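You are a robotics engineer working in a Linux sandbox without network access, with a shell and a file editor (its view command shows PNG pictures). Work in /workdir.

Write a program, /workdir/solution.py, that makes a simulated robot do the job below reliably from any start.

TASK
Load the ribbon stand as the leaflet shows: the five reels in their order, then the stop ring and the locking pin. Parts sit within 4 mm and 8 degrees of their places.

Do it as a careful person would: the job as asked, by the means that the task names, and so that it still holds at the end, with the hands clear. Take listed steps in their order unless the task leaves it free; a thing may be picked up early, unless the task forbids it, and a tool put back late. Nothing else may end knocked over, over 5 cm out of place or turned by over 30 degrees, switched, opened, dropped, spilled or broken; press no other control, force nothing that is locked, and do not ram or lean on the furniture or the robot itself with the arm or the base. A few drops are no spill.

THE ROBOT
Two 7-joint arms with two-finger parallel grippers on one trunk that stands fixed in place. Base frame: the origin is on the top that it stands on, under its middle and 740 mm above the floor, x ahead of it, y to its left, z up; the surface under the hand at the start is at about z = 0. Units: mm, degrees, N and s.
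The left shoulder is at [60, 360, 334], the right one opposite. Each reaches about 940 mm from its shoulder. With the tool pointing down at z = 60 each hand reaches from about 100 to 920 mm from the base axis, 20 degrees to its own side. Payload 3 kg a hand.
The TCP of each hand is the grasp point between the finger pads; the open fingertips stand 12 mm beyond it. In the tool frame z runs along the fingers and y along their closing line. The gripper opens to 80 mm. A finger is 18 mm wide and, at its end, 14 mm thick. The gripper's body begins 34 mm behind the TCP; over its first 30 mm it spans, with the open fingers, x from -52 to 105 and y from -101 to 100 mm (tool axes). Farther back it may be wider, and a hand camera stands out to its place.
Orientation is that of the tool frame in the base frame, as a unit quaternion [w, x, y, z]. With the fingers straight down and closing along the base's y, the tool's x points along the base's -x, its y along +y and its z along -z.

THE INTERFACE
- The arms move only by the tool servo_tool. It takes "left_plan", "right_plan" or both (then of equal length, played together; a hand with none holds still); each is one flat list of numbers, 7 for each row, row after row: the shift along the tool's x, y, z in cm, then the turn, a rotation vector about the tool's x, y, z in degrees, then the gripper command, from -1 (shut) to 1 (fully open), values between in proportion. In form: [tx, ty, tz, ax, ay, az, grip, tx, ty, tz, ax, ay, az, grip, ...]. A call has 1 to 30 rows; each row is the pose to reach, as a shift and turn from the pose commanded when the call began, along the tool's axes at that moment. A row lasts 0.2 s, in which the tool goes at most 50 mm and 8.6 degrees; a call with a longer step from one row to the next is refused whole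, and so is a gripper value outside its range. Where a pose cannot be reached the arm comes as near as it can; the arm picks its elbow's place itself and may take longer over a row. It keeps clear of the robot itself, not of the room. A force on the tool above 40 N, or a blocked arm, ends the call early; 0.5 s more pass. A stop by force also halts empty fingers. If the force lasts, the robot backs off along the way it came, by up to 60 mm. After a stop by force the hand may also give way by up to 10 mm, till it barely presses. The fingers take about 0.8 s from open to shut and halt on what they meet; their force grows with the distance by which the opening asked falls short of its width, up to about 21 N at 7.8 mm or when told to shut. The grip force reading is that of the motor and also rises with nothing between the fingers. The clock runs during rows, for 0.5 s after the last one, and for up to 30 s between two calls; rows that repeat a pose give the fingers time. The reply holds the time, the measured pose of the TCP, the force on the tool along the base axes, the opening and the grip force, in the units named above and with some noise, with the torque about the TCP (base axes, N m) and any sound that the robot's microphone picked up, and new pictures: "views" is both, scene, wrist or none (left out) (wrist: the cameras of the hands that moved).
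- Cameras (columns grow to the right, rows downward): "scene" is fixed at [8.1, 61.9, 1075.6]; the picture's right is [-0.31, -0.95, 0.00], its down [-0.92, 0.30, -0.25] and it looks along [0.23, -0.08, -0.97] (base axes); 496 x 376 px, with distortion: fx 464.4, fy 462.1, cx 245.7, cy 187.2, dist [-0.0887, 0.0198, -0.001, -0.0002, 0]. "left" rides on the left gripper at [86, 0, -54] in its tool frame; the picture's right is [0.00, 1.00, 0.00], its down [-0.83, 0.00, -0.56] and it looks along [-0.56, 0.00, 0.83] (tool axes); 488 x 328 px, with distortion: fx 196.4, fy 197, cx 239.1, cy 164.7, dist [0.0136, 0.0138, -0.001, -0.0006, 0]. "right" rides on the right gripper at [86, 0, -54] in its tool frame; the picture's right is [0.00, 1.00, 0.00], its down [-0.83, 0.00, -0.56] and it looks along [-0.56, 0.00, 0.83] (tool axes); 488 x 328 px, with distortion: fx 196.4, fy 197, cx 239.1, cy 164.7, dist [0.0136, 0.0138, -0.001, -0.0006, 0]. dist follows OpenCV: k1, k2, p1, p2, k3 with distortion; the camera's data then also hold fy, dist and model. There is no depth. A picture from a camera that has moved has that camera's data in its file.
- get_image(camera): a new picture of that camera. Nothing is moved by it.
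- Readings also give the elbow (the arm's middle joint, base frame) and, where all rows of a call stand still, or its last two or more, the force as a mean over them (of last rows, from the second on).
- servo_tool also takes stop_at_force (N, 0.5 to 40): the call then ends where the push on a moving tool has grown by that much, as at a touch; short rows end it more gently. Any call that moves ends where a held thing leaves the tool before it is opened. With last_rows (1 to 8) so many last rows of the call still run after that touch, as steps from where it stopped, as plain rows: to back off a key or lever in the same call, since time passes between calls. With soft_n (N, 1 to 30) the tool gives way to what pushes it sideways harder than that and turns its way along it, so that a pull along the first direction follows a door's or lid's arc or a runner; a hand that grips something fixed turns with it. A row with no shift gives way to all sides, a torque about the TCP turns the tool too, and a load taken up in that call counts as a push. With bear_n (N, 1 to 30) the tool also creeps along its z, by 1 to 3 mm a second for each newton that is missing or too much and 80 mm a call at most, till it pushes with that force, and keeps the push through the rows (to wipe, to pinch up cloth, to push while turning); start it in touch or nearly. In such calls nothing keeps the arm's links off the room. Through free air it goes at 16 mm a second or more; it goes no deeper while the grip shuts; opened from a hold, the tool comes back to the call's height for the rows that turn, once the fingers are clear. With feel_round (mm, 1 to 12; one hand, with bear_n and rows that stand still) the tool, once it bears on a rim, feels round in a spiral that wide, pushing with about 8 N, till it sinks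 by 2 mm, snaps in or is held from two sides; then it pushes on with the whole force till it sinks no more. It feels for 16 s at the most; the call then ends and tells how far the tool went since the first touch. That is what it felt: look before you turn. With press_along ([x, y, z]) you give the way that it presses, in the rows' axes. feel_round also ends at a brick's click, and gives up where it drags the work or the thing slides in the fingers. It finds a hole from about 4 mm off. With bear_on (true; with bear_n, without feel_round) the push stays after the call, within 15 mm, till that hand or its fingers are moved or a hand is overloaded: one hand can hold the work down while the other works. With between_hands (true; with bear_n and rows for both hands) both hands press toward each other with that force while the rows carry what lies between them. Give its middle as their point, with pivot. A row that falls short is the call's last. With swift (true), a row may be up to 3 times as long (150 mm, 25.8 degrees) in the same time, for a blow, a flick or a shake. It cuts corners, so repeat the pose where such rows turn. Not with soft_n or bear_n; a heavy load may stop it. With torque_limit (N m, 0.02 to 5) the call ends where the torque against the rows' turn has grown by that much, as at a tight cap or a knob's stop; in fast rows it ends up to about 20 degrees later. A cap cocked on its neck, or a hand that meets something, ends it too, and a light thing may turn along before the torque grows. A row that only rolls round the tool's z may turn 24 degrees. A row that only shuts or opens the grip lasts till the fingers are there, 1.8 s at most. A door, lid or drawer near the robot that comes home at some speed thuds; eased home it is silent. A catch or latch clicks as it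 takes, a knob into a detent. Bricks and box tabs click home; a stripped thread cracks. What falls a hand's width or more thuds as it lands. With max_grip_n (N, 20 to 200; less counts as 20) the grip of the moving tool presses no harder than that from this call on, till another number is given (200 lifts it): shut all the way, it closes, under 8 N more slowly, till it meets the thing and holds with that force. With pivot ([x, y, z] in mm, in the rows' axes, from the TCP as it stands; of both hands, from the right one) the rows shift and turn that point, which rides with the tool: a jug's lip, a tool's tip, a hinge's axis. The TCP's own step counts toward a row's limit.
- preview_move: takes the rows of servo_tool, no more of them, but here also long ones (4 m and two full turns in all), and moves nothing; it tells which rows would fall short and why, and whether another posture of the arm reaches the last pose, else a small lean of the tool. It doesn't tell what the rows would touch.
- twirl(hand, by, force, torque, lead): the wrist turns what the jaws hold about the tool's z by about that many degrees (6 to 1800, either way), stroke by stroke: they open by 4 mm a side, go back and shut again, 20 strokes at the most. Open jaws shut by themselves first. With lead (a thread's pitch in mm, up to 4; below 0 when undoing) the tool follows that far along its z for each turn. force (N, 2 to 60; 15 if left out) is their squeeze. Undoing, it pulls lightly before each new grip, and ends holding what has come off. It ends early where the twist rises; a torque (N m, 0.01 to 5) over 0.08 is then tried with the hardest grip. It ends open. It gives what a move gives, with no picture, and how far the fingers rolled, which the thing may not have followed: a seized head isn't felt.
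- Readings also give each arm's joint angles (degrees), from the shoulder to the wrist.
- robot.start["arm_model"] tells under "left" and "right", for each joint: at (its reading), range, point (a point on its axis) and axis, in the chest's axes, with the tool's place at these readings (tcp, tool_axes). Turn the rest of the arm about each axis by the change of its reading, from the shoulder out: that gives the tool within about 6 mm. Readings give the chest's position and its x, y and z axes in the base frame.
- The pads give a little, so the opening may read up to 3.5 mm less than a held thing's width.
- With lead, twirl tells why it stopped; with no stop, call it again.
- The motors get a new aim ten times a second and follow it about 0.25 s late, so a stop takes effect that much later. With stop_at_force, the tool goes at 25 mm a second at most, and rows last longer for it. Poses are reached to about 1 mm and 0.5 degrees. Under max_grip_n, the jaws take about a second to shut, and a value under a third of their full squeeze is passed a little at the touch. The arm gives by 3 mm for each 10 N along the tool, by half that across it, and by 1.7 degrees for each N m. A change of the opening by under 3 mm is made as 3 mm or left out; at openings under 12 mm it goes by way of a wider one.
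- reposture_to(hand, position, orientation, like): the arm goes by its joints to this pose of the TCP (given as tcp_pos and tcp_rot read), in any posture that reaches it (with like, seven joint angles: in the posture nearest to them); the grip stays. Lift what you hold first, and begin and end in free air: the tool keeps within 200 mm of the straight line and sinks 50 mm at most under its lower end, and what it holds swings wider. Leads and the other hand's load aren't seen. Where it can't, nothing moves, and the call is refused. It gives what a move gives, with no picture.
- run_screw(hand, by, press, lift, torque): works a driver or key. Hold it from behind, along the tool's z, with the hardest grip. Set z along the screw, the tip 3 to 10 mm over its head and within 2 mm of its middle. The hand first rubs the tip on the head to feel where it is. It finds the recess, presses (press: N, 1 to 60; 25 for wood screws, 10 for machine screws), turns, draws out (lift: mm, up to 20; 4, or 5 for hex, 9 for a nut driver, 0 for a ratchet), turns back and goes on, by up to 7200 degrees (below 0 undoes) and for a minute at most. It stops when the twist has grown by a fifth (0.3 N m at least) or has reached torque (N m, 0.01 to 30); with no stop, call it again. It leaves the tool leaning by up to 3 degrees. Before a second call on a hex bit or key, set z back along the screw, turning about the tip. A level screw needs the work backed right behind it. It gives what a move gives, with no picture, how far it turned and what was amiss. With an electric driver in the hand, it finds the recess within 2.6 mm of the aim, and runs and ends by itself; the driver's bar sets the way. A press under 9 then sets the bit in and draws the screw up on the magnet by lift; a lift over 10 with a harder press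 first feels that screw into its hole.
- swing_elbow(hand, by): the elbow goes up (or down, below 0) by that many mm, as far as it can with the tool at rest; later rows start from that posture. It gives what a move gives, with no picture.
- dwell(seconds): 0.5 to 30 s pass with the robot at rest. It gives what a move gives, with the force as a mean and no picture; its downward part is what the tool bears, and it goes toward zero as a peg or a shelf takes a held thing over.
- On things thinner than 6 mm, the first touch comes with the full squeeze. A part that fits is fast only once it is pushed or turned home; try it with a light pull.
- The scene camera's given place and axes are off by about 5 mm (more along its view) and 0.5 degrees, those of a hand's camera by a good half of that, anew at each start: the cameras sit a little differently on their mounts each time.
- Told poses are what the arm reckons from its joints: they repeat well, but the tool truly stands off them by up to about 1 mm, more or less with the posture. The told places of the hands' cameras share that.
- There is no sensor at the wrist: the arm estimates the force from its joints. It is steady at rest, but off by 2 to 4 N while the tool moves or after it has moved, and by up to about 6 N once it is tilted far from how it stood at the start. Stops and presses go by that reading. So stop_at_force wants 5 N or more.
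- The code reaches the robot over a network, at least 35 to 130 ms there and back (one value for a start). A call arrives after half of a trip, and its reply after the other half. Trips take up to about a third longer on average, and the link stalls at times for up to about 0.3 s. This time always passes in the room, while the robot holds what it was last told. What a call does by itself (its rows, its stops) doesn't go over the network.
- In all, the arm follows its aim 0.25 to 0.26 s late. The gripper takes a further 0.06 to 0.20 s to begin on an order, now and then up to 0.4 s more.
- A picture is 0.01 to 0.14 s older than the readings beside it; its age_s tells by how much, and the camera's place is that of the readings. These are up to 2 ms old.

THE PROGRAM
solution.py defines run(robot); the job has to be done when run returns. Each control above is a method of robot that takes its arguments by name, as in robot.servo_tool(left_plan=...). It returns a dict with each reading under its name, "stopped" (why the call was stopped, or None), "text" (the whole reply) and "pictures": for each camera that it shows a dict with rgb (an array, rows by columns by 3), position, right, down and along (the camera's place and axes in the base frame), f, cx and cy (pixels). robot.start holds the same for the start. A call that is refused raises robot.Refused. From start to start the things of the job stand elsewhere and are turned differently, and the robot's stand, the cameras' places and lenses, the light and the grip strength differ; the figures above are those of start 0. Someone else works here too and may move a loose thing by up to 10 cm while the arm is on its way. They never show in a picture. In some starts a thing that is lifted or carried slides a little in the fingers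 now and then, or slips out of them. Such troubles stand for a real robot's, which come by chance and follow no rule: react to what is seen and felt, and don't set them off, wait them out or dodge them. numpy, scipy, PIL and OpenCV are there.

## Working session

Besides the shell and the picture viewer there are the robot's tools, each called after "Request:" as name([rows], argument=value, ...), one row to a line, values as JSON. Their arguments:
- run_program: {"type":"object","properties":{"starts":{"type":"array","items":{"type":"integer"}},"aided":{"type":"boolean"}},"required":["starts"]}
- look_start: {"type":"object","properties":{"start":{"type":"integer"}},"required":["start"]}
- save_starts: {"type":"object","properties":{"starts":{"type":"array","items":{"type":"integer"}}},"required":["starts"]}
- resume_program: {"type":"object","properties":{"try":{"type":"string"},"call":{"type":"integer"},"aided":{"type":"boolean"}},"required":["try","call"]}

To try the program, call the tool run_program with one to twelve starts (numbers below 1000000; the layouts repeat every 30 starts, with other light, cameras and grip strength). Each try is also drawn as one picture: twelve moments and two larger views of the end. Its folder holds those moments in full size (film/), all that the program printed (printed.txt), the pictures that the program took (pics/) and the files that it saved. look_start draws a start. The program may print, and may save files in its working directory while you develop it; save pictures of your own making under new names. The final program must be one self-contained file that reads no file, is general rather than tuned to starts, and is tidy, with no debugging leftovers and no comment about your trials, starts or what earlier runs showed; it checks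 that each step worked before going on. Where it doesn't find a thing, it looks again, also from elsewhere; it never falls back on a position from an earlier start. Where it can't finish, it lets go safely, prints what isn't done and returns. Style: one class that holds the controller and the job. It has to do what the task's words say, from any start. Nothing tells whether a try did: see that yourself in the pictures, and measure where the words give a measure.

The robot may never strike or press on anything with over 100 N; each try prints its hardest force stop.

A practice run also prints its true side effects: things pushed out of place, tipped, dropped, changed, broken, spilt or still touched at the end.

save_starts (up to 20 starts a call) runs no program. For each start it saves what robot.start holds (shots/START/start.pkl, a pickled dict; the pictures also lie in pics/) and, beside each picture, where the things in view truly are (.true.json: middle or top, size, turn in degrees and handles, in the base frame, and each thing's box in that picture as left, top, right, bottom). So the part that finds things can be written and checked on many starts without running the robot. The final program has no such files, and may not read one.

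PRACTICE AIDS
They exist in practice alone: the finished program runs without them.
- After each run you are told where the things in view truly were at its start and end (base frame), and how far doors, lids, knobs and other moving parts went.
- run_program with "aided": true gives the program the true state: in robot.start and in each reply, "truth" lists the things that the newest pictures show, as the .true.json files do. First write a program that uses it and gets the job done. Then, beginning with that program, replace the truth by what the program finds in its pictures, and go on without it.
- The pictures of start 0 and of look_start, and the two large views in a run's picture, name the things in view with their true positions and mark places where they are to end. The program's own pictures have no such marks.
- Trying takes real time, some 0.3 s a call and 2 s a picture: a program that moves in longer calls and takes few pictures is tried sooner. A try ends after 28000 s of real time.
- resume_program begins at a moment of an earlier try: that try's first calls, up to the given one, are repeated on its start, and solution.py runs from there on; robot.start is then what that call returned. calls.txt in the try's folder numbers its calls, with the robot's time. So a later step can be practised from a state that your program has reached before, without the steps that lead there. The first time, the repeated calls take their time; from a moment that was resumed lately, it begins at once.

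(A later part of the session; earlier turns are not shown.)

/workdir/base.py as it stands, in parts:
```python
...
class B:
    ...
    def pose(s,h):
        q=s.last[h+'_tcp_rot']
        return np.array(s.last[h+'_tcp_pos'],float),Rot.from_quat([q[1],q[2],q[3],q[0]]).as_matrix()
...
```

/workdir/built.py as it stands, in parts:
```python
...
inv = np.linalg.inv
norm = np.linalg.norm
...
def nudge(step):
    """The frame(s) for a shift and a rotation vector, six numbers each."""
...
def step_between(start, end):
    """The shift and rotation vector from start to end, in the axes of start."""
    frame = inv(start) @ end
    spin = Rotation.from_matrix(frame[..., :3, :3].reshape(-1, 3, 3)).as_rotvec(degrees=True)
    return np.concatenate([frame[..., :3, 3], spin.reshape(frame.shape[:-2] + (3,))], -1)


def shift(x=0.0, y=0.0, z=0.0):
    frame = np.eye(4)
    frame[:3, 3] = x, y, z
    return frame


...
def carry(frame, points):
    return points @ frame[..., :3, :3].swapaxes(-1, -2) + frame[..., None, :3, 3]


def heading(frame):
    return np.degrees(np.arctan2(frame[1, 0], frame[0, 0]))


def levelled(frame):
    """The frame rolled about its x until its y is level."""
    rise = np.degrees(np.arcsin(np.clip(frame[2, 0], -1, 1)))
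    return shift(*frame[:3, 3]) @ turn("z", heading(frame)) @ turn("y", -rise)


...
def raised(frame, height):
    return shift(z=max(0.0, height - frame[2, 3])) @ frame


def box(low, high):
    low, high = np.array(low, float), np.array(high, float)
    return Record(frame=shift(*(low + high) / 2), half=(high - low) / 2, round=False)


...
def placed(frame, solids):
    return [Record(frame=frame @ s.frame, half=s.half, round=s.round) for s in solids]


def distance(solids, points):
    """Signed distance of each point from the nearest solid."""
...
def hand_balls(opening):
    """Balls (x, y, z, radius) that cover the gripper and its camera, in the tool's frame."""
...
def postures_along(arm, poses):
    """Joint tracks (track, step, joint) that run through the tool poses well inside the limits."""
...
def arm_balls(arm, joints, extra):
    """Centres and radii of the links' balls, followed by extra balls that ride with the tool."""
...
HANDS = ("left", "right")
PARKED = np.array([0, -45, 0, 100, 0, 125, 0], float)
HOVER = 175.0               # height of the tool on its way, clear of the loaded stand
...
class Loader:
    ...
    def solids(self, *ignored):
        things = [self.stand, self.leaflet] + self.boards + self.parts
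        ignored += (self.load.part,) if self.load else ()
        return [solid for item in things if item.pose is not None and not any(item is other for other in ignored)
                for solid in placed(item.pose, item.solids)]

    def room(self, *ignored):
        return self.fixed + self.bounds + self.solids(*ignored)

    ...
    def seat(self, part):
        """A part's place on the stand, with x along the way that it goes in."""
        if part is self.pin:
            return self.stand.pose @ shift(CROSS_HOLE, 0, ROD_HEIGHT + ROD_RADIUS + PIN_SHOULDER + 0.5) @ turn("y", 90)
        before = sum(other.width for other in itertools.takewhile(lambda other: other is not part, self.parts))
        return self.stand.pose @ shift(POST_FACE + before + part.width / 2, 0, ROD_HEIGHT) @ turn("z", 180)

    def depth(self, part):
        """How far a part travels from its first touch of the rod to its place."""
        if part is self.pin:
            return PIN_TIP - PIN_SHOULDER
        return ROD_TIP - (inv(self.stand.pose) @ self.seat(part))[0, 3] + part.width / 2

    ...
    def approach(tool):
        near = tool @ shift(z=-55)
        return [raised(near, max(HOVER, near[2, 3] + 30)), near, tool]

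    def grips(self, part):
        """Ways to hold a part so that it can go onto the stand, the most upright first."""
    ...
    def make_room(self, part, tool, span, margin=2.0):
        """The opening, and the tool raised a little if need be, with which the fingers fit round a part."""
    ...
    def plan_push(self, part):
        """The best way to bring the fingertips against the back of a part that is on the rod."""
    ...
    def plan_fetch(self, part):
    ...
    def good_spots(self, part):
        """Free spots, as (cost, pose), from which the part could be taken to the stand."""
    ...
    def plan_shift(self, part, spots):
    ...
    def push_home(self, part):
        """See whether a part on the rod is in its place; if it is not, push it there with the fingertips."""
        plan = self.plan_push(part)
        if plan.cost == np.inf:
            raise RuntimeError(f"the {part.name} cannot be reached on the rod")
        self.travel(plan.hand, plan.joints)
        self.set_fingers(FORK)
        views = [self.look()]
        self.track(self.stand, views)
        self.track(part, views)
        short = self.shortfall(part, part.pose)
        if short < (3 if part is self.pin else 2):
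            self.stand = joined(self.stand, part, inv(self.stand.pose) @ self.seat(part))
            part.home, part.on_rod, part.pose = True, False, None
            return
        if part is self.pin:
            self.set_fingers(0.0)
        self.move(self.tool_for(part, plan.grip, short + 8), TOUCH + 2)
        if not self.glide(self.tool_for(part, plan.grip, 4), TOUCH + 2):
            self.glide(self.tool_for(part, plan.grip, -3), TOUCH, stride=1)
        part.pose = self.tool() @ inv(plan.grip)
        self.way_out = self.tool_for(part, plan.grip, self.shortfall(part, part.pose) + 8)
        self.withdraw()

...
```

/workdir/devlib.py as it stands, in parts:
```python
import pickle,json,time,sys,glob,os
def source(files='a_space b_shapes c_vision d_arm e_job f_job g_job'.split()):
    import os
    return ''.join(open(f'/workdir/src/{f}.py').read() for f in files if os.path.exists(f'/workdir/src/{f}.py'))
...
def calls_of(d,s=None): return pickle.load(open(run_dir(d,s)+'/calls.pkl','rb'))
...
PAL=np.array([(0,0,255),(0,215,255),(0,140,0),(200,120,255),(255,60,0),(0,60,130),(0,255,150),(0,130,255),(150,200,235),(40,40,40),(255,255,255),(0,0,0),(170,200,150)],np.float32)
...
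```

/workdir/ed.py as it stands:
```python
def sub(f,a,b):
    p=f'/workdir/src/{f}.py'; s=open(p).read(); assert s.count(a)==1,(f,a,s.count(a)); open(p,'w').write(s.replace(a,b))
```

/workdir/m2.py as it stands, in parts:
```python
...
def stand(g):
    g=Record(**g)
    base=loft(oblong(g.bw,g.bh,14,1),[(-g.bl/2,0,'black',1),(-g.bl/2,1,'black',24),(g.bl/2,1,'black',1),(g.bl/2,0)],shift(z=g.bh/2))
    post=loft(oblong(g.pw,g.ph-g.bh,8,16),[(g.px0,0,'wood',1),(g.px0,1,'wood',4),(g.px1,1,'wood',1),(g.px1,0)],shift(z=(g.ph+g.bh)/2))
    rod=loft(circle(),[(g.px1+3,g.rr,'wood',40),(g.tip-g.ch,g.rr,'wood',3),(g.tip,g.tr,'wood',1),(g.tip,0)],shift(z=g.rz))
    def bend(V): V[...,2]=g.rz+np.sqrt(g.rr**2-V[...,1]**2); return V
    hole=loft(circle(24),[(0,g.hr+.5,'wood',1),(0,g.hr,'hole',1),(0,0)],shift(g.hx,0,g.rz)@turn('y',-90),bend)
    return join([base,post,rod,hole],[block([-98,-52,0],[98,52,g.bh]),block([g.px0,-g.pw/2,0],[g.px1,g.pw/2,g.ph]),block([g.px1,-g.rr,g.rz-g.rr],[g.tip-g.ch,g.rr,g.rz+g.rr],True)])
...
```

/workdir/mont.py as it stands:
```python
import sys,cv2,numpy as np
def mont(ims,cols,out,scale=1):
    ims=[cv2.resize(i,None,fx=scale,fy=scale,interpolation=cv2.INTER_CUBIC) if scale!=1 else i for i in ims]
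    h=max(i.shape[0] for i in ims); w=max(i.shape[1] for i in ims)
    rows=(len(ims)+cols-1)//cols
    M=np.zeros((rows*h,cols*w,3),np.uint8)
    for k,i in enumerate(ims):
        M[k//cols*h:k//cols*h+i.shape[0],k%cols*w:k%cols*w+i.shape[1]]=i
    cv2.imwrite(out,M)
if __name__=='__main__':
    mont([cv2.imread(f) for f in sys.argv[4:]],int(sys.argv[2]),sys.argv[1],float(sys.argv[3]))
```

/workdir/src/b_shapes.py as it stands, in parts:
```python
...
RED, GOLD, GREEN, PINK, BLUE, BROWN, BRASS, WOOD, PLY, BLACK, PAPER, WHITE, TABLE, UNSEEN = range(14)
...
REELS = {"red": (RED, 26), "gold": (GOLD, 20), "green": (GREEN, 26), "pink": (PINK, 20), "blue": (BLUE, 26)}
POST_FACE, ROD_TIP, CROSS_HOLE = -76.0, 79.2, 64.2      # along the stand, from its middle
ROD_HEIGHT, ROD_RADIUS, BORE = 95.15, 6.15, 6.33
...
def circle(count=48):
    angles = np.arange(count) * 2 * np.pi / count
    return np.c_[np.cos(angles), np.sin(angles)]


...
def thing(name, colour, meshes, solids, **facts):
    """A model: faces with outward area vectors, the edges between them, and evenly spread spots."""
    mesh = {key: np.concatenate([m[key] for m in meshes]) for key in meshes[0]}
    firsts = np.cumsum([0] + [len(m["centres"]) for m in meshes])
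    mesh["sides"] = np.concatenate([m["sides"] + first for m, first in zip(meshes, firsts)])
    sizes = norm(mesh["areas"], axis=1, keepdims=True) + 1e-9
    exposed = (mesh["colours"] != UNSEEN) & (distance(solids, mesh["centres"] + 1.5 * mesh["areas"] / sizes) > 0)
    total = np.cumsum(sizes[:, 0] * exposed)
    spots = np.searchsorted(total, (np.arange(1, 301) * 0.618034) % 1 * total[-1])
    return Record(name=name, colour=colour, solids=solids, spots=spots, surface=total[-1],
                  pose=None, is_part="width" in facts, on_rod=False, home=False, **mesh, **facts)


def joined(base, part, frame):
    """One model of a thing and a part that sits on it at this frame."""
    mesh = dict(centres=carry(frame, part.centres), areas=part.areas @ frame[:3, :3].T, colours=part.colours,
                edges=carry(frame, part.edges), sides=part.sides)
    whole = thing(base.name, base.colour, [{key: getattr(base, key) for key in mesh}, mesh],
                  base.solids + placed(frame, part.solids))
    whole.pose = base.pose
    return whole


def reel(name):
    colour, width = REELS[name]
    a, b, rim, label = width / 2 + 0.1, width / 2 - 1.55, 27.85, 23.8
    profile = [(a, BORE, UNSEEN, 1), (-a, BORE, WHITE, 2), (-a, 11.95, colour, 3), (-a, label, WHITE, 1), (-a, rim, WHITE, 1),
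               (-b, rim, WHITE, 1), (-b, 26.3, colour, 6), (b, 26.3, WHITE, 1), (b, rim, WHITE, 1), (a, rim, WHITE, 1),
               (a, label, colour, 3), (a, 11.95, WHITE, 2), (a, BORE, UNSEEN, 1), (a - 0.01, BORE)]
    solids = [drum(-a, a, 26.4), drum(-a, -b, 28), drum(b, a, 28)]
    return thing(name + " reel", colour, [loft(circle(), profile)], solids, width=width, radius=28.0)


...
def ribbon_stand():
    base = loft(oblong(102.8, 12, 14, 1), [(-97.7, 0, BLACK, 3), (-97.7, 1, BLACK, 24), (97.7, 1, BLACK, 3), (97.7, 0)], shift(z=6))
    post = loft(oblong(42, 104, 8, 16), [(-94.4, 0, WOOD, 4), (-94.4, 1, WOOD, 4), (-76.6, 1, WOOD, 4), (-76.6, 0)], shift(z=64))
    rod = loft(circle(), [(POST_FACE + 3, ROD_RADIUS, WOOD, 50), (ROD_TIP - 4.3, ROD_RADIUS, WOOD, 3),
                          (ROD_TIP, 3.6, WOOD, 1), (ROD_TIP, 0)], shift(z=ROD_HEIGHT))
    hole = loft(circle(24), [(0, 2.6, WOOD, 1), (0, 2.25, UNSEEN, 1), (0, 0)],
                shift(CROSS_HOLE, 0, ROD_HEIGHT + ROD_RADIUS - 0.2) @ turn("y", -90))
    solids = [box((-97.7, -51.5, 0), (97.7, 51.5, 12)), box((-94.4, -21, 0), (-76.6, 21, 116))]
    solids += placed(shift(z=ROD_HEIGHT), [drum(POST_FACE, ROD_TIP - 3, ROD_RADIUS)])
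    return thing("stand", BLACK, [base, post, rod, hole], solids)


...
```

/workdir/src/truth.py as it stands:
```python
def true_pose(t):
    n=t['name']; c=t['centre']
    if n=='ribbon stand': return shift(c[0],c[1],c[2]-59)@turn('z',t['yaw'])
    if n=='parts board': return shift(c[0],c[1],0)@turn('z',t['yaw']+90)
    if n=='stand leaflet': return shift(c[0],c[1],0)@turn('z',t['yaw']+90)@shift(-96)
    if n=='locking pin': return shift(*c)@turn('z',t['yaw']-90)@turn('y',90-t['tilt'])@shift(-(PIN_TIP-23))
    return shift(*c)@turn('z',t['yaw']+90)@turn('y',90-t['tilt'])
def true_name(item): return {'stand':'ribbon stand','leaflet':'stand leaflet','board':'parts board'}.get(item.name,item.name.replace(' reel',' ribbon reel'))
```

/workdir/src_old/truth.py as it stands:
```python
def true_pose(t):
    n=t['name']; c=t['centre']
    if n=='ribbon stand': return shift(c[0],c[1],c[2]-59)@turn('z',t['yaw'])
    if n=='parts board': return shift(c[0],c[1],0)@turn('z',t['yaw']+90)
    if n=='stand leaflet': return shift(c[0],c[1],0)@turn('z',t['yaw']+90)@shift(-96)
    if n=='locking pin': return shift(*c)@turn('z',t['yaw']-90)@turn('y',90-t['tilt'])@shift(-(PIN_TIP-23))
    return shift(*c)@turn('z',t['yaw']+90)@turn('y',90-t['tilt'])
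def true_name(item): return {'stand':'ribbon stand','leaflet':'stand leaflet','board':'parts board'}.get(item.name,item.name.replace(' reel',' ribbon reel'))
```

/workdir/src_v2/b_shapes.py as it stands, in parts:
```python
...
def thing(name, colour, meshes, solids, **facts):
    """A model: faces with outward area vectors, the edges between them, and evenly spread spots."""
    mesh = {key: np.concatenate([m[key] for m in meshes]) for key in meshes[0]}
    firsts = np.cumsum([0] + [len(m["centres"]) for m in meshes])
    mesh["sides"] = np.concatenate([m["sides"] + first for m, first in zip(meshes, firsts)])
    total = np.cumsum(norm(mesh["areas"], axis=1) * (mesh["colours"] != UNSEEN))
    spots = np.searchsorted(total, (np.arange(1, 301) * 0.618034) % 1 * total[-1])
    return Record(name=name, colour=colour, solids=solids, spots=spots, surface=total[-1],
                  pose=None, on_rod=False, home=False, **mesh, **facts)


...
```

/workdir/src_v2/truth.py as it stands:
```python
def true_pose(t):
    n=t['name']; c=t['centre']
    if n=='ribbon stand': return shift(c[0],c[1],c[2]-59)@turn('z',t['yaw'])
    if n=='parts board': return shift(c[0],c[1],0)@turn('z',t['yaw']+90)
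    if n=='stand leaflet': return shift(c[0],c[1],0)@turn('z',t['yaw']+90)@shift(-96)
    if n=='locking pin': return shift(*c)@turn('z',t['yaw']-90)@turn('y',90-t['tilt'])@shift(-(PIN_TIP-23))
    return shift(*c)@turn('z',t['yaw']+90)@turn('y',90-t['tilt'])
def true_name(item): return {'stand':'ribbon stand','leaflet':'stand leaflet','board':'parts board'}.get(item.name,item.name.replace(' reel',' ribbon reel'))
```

```bash
cd /workdir; export OMP_NUM_THREADS=1 OPENBLAS_NUM_THREADS=1; python3 - <<'E'
from ed import sub
sub('b_shapes','POST_FACE, ROD_TIP, CROSS_HOLE = -76.0,','POST_FACE, ROD_TIP, CROSS_HOLE = -75.0,')
sub('b_shapes','''    sizes = norm(mesh["areas"], axis=1, keepdims=True) + 1e-9
    exposed = (mesh["colours"] != UNSEEN) & (distance(solids, mesh["centres"] + 1.5 * mesh["areas"] / sizes) > 0)
    total = np.cumsum(sizes[:, 0] * exposed)
''','''    total = np.cumsum(norm(mesh["areas"], axis=1) * (mesh["colours"] != UNSEEN))
''')
s=open('src/b_shapes.py').read(); a=s.index('def joined'); b=s.index('def reel(')
open('src/b_shapes.py','w').write(s[:a]+'''def uncovered(item, frame, solids):
    """A model's mesh at this frame, without what the solids cover."""
    centres, areas = carry(frame, item.centres), item.areas @ frame[:3, :3].T
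    bare = distance(solids, centres + 2 * areas / (norm(areas, axis=1, keepdims=True) + 1e-9)) > 0
    kept = bare[item.sides].all(1)
    return dict(centres=centres, areas=areas, colours=np.where(bare, item.colours, UNSEEN),
                edges=carry(frame, item.edges[kept]), sides=item.sides[kept])


def joined(base, part, frame):
    """One model of a thing and a part that sits on it at this frame."""
    added = placed(frame, part.solids)
    whole = thing(base.name, base.colour, [uncovered(base, np.eye(4), added), uncovered(part, frame, base.solids)],
                  base.solids + added)
    whole.pose = base.pose
    return whole


'''+s[b:])
sub('b_shapes','box((-94.4, -21, 0), (-76.6, 21, 116))','box((-94.4, -21, 0), (-76.2, 21, 116))')
sub('b_shapes','[(-94.4, 0, WOOD, 4), (-94.4, 1, WOOD, 4), (-76.6, 1, WOOD, 4), (-76.6, 0)]','[(-94.4, 0, WOOD, 4), (-94.4, 1, WOOD, 4), (-76.2, 1, WOOD, 4), (-76.2, 0)]')
sub('g_job','if short < (3 if part is self.pin else 2):','if short < 2.5:')
E
cat > feas.py <<'E'
from devlib import *
np.set_printoptions(suppress=True,linewidth=190,precision=1)
moved=len(sys.argv)>3; rng=np.random.default_rng(int(sys.argv[3]) if moved else 0)
for s in range(int(sys.argv[1]),int(sys.argv[2])):
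    st,C=calls_of(None,s); L=Loader(Record(start=st)); L.reading=dict(st)
    for h in HANDS: L.reading[h+'_joint angles']=PARKED
    P,L.bounds=pickle.load(open(f'v/world{s}.pkl','rb'))
    for it,p in zip([L.leaflet]+L.boards+[L.stand]+L.parts,P): it.pose=p
    if moved:
        for k in range(500):
            Q=L.stand.pose@nudge(np.r_[rng.uniform(60,100)*circle()[rng.integers(48)],0,0,0,rng.uniform(-15,15)])
            if distance(L.room(L.stand)[1:],carry(Q,L.stand.centres)).min()>5: L.stand.pose=Q; break
    t=time.process_time(); out='%d %s yaw %.0f:'%(s,L.stand.pose[:2,3],heading(L.stand.pose))
    for p in L.parts:
        plan=L.plan_fetch(p); out+=' %s%.1f'%(plan.hand[0] if plan.cost<np.inf else '',plan.cost)
        if plan.cost>10:
            spots=[x for x in L.good_spots(p) if x[0]<plan.cost-3]; d=L.plan_shift(p,spots) if spots else None
            out+='(detour %s -> %s)'%(d and '%.1f'%d.cost,spots and '%.1f'%spots[0][0])
        elif p is L.pin: out+=str(plan.grip.key)
        if plan.cost<np.inf: L.hand=plan.hand
        p.pose=L.seat(p)@shift(-(L.depth(p)-p.width-8)*(p is not L.pin)); p.on_rod=True; q=L.plan_push(p); out+='/%.1f'%q.cost
        L.stand=joined(L.stand,p,inv(L.stand.pose)@L.seat(p)); p.pose=None; p.on_rod=False
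    print(out,'t%.0f'%(time.process_time()-t),flush=True)
E
python3 feas.py 30 45 > v/o1.txt 2>&1 & python3 feas.py 45 60 > v/o2.txt 2>&1; wait; cat v/o1.txt v/o2.txt
```

```text
30 [372.9 -68.6] yaw 35: r2.0/0.2 r0.5/0.2 l1.1/0.5 l0.9/0.5 l2.0/0.5 r1.1/0.2 inf(detour 8.6 -> 5.7)/0.4 t21
31 [278.4 -91.1] yaw -42: l3.1/0.3 l1.5/0.3 l0.5/0.3 l1.9/0.3 l1.8/0.3 r2.4/0.6 l7.6(45, 0)/0.4 t5
32 [332.3 -67. ] yaw 28: l1.2/0.5 r1.2/0.3 l1.1/0.5 r1.2/0.3 l2.5/0.5 r1.2/0.3 r1.4(90, 0)/0.4 t3
33 [ 323.3 -116.6] yaw -155: l7.0/0.9 l1.8/0.9 l0.6/0.9 l1.6/0.9 inf(detour inf -> 0.5)/0.9 l4.0/0.9 inf(detour 4.8 -> 10.6)/0.3 t74
34 [279.4 -94.5] yaw 156: l2.5/0.7 l1.8/0.7 l0.6/0.7 l1.6/0.7 l2.8/0.7 r2.9/1.0 inf(detour 5.9 -> 8.0)/0.5 t20
35 [323.8 -87.1] yaw 159: l2.9/0.7 l1.8/0.7 l0.7/0.6 r2.2/0.9 l3.0/0.6 r2.3/0.9 r8.6(45, 0)/0.5 t7
36 [311.8 -93.6] yaw 167: l3.4/0.6 l2.6/0.6 l0.7/0.6 l2.3/0.6 l2.0/0.6 r3.2/0.9 inf(detour 2.7 -> 9.0)/0.5 t24
37 [ 366.3 -136.7] yaw -98: l5.5/0.3 l1.0/0.3 l0.5/0.3 l1.4/0.3 r16.4(detour inf -> 0.5)/0.6 l2.8/0.3 inf(detour 9.3 -> 7.0)/0.3 t44
38 [ 301.4 -108.1] yaw 158: l3.0/0.7 l2.0/0.7 l0.6/0.6 l1.9/0.6 l2.0/0.6 r3.1/0.9 inf(detour inf -> 7.4)/0.5 t13
39 [274.1 -95.4] yaw -3: r2.9/0.7 l1.3/0.4 l0.5/0.4 l0.7/0.4 l3.8/0.4 l1.2/0.3 r8.4(30, 0)/0.5 t4
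40 [230.7 -93.4] yaw 146: r4.2/1.2 r2.6/1.2 l1.6/1.0 l2.2/1.0 l2.3/1.0 r3.2/1.2 r11.2(detour None -> [])/0.5 t38
41 [284.4 -75.2] yaw 15: r2.4/0.8 r0.6/0.8 l1.1/0.5 r1.1/0.4 l3.0/0.4 r1.1/0.4 r1.4(90, 0)/0.4 t3
42 [357.7 -45.2] yaw 156: l1.3/1.0 r1.3/0.7 l1.3/1.0 r1.3/0.7 l3.1/0.9 r1.3/0.6 r2.1(75, 0)/0.2 t4
43 [313.9 -68.3] yaw -18: l2.4/0.3 r1.1/0.6 l1.1/0.3 r5.0/0.5 inf(detour 5.7 -> 1.1)/0.5 r0.7/0.5 l6.9(30, 0)/0.4 t25
44 [368.5 -44.8] yaw -175: l3.4/0.6 l1.6/0.6 l0.6/0.6 l1.0/0.6 l1.9/0.6 r2.4/0.9 inf(detour inf -> 9.0)/0.5 t32
45 [275.7 -44.7] yaw 144: l2.7/1.7 r1.9/1.3 l2.7/1.5 r1.9/1.1 l4.4/1.2 r2.0/0.7 r2.5(75, 0)/0.8 t12
46 [279.6 -79.7] yaw -145: r7.1/1.2 l3.2/0.9 l1.1/0.9 l1.7/0.9 l2.9/0.9 l4.7/0.9 inf(detour None -> [])/0.2 t39
47 [349.4   6.2] yaw 25: l1.1/0.5 r1.3/0.3 l1.1/0.5 r1.1/0.3 l1.6/0.5 r2.4/0.2 inf(detour 7.8 -> 5.5)/0.4 t23
48 [ 363.7 -120.4] yaw -97: l3.7/0.3 l0.5/0.3 l0.6/0.3 l0.5/0.3 l3.2/0.3 l1.5/0.3 inf(detour inf -> 6.3)/0.3 t31
49 [ 255.6 -137.4] yaw 152: r4.5/1.0 l1.3/0.7 l0.6/0.7 l1.0/0.7 l3.5/0.7 l1.3/0.7 inf(detour 6.2 -> 8.0)/0.2 t14
50 [262.3 -89.9] yaw 22: l1.2/0.5 r1.5/0.8 l1.1/0.5 l0.7/0.5 l2.7/0.5 r1.8/0.4 inf(detour 2.4 -> 5.5)/0.5 t10
51 [342.2 -34.1] yaw 42: l1.1/0.5 r1.1/0.2 l1.0/0.5 r1.1/0.2 l2.8/0.5 r1.2/0.2 inf(detour inf -> 5.8)/0.5 t26
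52 [247.7 -22.6] yaw -10: l1.2/0.5 r1.2/0.8 l1.1/0.5 r1.5/0.5 inf(detour 4.8 -> 0.6)/0.5 r2.2/0.5 inf(detour 7.6 -> 5.9)/0.3 t26
53 [320.  -82.1] yaw 17: r2.3/0.8 r0.6/0.6 l1.1/0.4 r1.1/0.4 l3.3/0.4 r1.1/0.3 r1.4(90, 0)/0.4 t4
54 [292.1 -87.4] yaw -165: l5.4/0.9 l1.8/0.9 l0.6/0.9 l1.8/0.9 l1.9/0.9 l3.0/0.9 r12.6(detour None -> [])/0.5 t32
55 [297.9 -79.7] yaw -110: l2.4/0.7 l2.1/0.7 l0.5/0.6 l0.8/0.6 l1.8/0.6 l4.6/0.6 l7.2(35, 0)/0.3 t5
56 [285.2 -71.2] yaw 6: r2.3/0.7 r0.6/0.7 l1.1/0.4 r1.2/0.4 l2.4/0.4 r1.2/0.4 r6.7(40, 0)/0.4 t3
57 [ 197.  -127.4] yaw 139: l5.6/0.9 l2.4/0.9 l0.7/0.9 l2.2/0.9 inf(detour 5.1 -> 0.6)/0.9 r3.8/1.2 r8.0(45, 0)/0.5 t12
58 [ 327.9 -154.9] yaw -178: l5.4/1.0 l1.9/1.0 l0.6/1.0 l1.5/1.0 inf(detour 7.0 -> 0.6)/0.9 l4.8/0.9 r4.4(75, 0)/0.5 t24
59 [241.5 -60.3] yaw 160: l3.1/1.2 l2.5/1.2 l1.2/1.2 l2.0/1.2 l3.2/1.1 r2.5/1.4 r2.9(75, 0)/0.5 t7
```

```bash
cd /workdir; export OMP_NUM_THREADS=1 OPENBLAS_NUM_THREADS=1; cat >> devlib.py <<'E'
def world(s,upto=0):
    st,C=calls_of(None,s); L=Loader(Record(start=st)); L.reading=dict(st)
    for h in HANDS: L.reading[h+'_joint angles']=PARKED
    P,L.bounds=pickle.load(open(f'/workdir/v/world{s}.pkl','rb'))
    for it,p in zip([L.leaflet]+L.boards+[L.stand]+L.parts,P): it.pose=p
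    for p in L.parts[:upto]: L.stand=joined(L.stand,p,inv(L.stand.pose)@L.seat(p)); p.pose=None; p.home=True
    return L
def plot(L,extra=[]):
    xs,ys=np.arange(760,-100,-2.),np.arange(620,-620,-2.); G=np.dstack(np.meshgrid(xs,ys,[0.],indexing='ij')); im=np.full(G.shape[:2]+(3,),255,np.uint8)
    for z,c in ((8,(150,200,235)),(40,(120,120,120)),(100,(60,60,60))): im[distance(L.room()[1:],G+[0,0,z])<0]=c
    for p in L.parts:
        if p.pose is not None:
            for q in carry(p.pose,p.centres[::3]): cv2.circle(im,(int((620-q[1])/2),int((760-q[0])/2)),0,PAL[p.colour].tolist())
    return im
E
cat > d5.py <<'E'
from devlib import *
np.set_printoptions(suppress=True,linewidth=190,precision=0)
for s in (33,37,43,52,57,58,41):
    L=world(s,4); p=L.parts[4]; print(s,p.pose[:3,3],heading(p.pose).round(),L.arms['right'].limits if s==33 else '')
    for h in HANDS:
        res=[]
        for g in L.grips(p):
            if g.key[0]>25: continue
            o,T=L.make_room(p,g.tool,g.span)
            if not o: continue
            arm=L.arms[h]; tr=postures_along(arm,L.approach(T)+[raised(T,HOVER)])
            if not len(tr): continue
            c,r=arm_balls(arm,tr,hand_balls(0)[-9:]*[1,1,1,.5]); a,gi=arm_balls(L.arms[HANDS[h=='left']],PARKED,hand_balls(80)[-9:])
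            ga=((norm(c[...,None,:]-a,axis=-1)-gi).min(-1)-r).min((1,2)); gs=(distance(L.room(),c[...,6:,:])-r[6:]).min((1,2))
            k=np.argmax(np.minimum(ga-70,gs)); res.append((g.cost,g.key,T[:3,2]*10,'arm %.0f solids %.0f'%(ga[k],gs[k]),tr[k,-8],min(ga[k]-70,gs[k])))
        for r in res[:2]+sorted(res,key=lambda r:-r[-1])[:2]: print('   ',h,'%.1f'%r[0],*r[1:-1])
cv2.imwrite('v/a.png',np.vstack([np.hstack([plot(world(s,6)) for s in ss]) for ss in ((38,44,46),(48,51,54))]))
E
python3 d5.py
```

```text
33 [ 217. -412.   37.] -90.0 [[-164.  -99. -164.    6. -164.  -33. -209.]
 [ 164.   99.  164.  174.  164.  179.  119.]]
    left 1.2 (0, 0) [ -2.  -0. -10.] arm 43 solids 30 [ 70.  67.  12.  43.   1.  73. -15.]
    left 1.2 (0, 0) [ -2.  -0. -10.] arm 43 solids 30 [  66.   69.   21.   43.   -8.   73. -193.]
    left 1.5 (12, 0) [ -2.  -2. -10.] arm 43 solids 28 [  37.   74.   63.   70.  -53.   58. -174.]
    left 3.0 (12, 180) [ -2.  -2. -10.] arm 43 solids 28 [ 41.  67.  53.  71. -41.  53.   2.]
37 [ 218. -433.   37.] -92.0 
    left 1.5 (12, 0) [ -2.  -2. -10.] arm 44 solids 28 [  43.   77.   63.   60.  -52.   62. -180.]
    left 2.5 (25, 0) [-2. -4. -9.] arm 45 solids 28 [  49.   57.   35.   82.  -16.   29. -192.]
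    left 4.0 (25, 180) [-2. -4. -9.] arm 45 solids 28 [ 49.  56.  34.  82. -14.  29. -14.]
    left 2.5 (25, 0) [-2. -4. -9.] arm 45 solids 28 [  49.   57.   35.   82.  -16.   29. -192.]
43 [ 218. -370.   41.] -91.0 
    left 1.2 (0, 0) [ -2.   0. -10.] arm 38 solids 26 [ 44.  68.  54.  65. -40.  70.  -1.]
    left 1.2 (0, 0) [ -2.   0. -10.] arm 38 solids 26 [  38.   78.   70.   64.  -58.   77. -176.]
    left 2.6 (0, 0) [-4.  0. -9.] arm 58 solids 35 [  39.   82.   73.   55.  -49.   82. -183.]
    left 4.1 (0, 180) [-4.  0. -9.] arm 58 solids 35 [  39.   82.   73.   55.  -49.   82. -183.]
52 [ 221. -328.   42.] -90.0 
    left 1.2 (0, 0) [ -2.  -0. -10.] arm 46 solids 26 [ 43.  53.  40.  83. -24.  58.  -5.]
    left 1.2 (0, 0) [ -2.  -0. -10.] arm 46 solids 26 [  48.   50.   34.   83.  -17.   57. -189.]
    left 4.4 (12, 180) [-4.  2. -9.] arm 61 solids 31 [  45.   79.   66.   47.  -43.   95. -187.]
    left 2.9 (12, 0) [-4.  2. -9.] arm 61 solids 31 [ 47.  75.  57.  47. -34.  92.  -9.]
57 [ 214. -404.   36.] 88.0 
    left 1.2 (0, 0) [ -2.   0. -10.] arm 41 solids 31 [ 57.  70.  40.  48. -26.  73.  -8.]
    left 1.2 (0, 0) [ -2.   0. -10.] arm 41 solids 31 [  59.   68.   36.   49.  -23.   73. -189.]
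    left 1.2 (0, 0) [ -2.   0. -10.] arm 41 solids 31 [  59.   68.   36.   49.  -23.   73. -189.]
    left 2.7 (0, 180) [ -2.   0. -10.] arm 41 solids 31 [  59.   68.   36.   49.  -23.   73. -189.]
58 [ 210. -405.   40.] -93.0 
    left 2.9 (12, 0) [-4. -2. -9.] arm 52 solids 34 [  35.   79.   69.   66.  -45.   64. -183.]
    left 4.0 (25, 0) [-4. -4. -8.] arm 48 solids 6 [  40.   57.   42.   87.   -4.   32. -202.]
    left 2.9 (12, 0) [-4. -2. -9.] arm 52 solids 34 [  35.   79.   69.   66.  -45.   64. -183.]
    left 4.4 (12, 180) [-4. -2. -9.] arm 52 solids 34 [ 38.  73.  59.  67. -33.  60.  -7.]
41 [ 259. -358.   40.] -91.0 
    left 0.0 (0, 0) [ -0.  -0. -10.] arm 62 solids 26 [  38.   68.   60.   72.  -58.   71. -172.]
    left 0.0 (0, 0) [ -0.  -0. -10.] arm 62 solids 26 [ 43.  62.  50.  73. -48.  66.   5.]
    left 4.1 (0, 180) [-4.  0. -9.] arm 98 solids 35 [  37.   81.   72.   55.  -48.   82. -186.]
    left 2.6 (0, 0) [-4.  0. -9.] arm 98 solids 35 [  37.   81.   72.   55.  -48.   82. -186.]
    right 4.0 (25, 0) [-4. -4. -8.] arm 478 solids 31 [-91.  44.  99. 164. -55.  82. -32.]
    right 4.4 (12, 180) [-4.  2. -9.] arm 207 solids 18 [ -77.  -66.   85.  165.   64.   92. -145.]
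    right 4.0 (25, 0) [-4. -4. -8.] arm 478 solids 31 [-91.  44.  99. 164. -55.  82. -32.]
    right 4.4 (12, 180) [-4.  2. -9.] arm 207 solids 18 [ -77.  -66.   85.  165.   64.   92. -145.]
```

View /workdir/v/a.png

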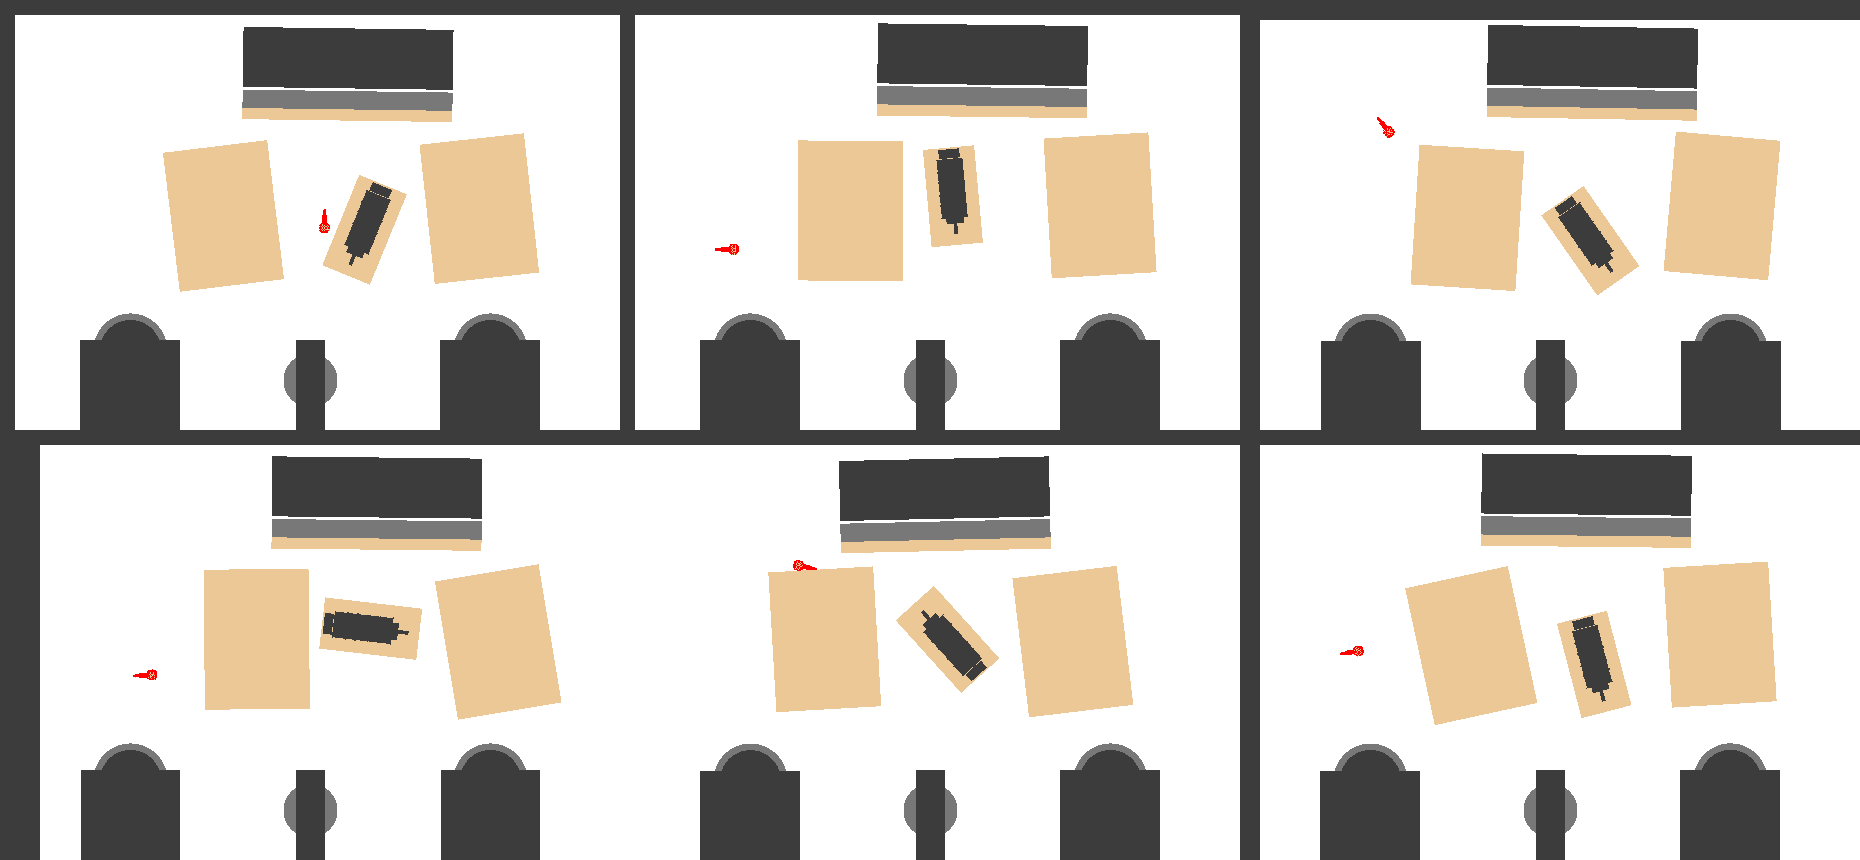

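```bash
cd /workdir; export OMP_NUM_THREADS=1 OPENBLAS_NUM_THREADS=1; cat > d6.py <<'E'
from devlib import *
np.set_printoptions(suppress=True,linewidth=190,precision=1)
T=pickle.load(open('truth30.pkl','rb')); it=T.items() if isinstance(T,dict) else enumerate(T)
for k,v in it:
    vs=list(v.values()) if isinstance(v,dict) else v
    pin=[t for t in vs if t['name']=='locking pin'][0]
    if pin['tilt']<10: continue
    P=true_pose(pin); pts=carry(P,np.array([[0,0,0],[36.5,0,0.]])); pts[:,2]=6; out=[]
    for t in vs:
        m={'parts board':parts_board,'ribbon stand':ribbon_stand,'stand leaflet':leaflet}.get(t['name'])
        if m:
            d=distance(placed(true_pose(t),m().solids[:1]),pts)
            if d.min()<60: out.append('%s head %.0f tip %.0f'%(t['name'],*d))
    W=pickle.load(open(f'v/world{k+30}.pkl','rb'))[0][-1]
    print(k,P[:2,3].round(),round(heading(P)),out,'est err',step_between(levelled(P),levelled(W))[[0,1,2,5]])
E
python3 d6.py
```

```text
Traceback (most recent call last):
  File "/workdir/d6.py", line 6, in <module>
    pin=[t for t in vs if t['name']=='locking pin'][0]
                          ~^^^^^^^^
TypeError: list indices must be integers or slices, not str
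```

```bash
cd /workdir && ls && wc -l src/*.py && cat mk.py && cat ed.py
```

```text
base.py
built.py
bundle.pkl
bundle.py
c1.py
c2.py
cams.pkl
colours.npy
d1.py
d2.py
d3.py
d4.py
d5.py
d6.py
devlib.py
ed.py
ex1.py
ex2.py
ex3.py
feas.py
g0.py
k0.py
m1.py
m2.py
m3.py
mk.py
mont.py
ortho.py
p1.py
p2.py
p3.py
p4.py
p5.py
p6.py
pics
runs
shots
solution.py
src
src_old
src_v2
start0
t1.py
t10.py
t2.py
t3.py
t4.py
t5.py
t6.py
t7.py
t8.py
t9.py
truth30.pkl
v
  129 src/a_space.py
  131 src/b_shapes.py
  249 src/c_vision.py
  115 src/d_arm.py
  371 src/e_job.py
  162 src/f_job.py
  203 src/g_job.py
   46 src/log.py
   30 src/spy.py
    9 src/truth.py
   12 src/x1.py
   32 src/x2.py
   20 src/x3.py
 1509 total
import sys,os
s=''.join(open(f'/workdir/src/{f}.py').read() for f in 'a_space b_shapes c_vision d_arm e_job f_job g_job'.split()+sys.argv[1:] if os.path.exists(f'/workdir/src/{f}.py'))
if not sys.argv[1:]: s=''.join(l for l in s.splitlines(True) if '# DEV' not in l)
compile(s,'solution','exec'); open('/workdir/solution.py','w').write(s); print(len(s.splitlines()),'lines')
def sub(f,a,b):
    p=f'/workdir/src/{f}.py'; s=open(p).read(); assert s.count(a)==1,(f,a,s.count(a)); open(p,'w').write(s.replace(a,b))
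```

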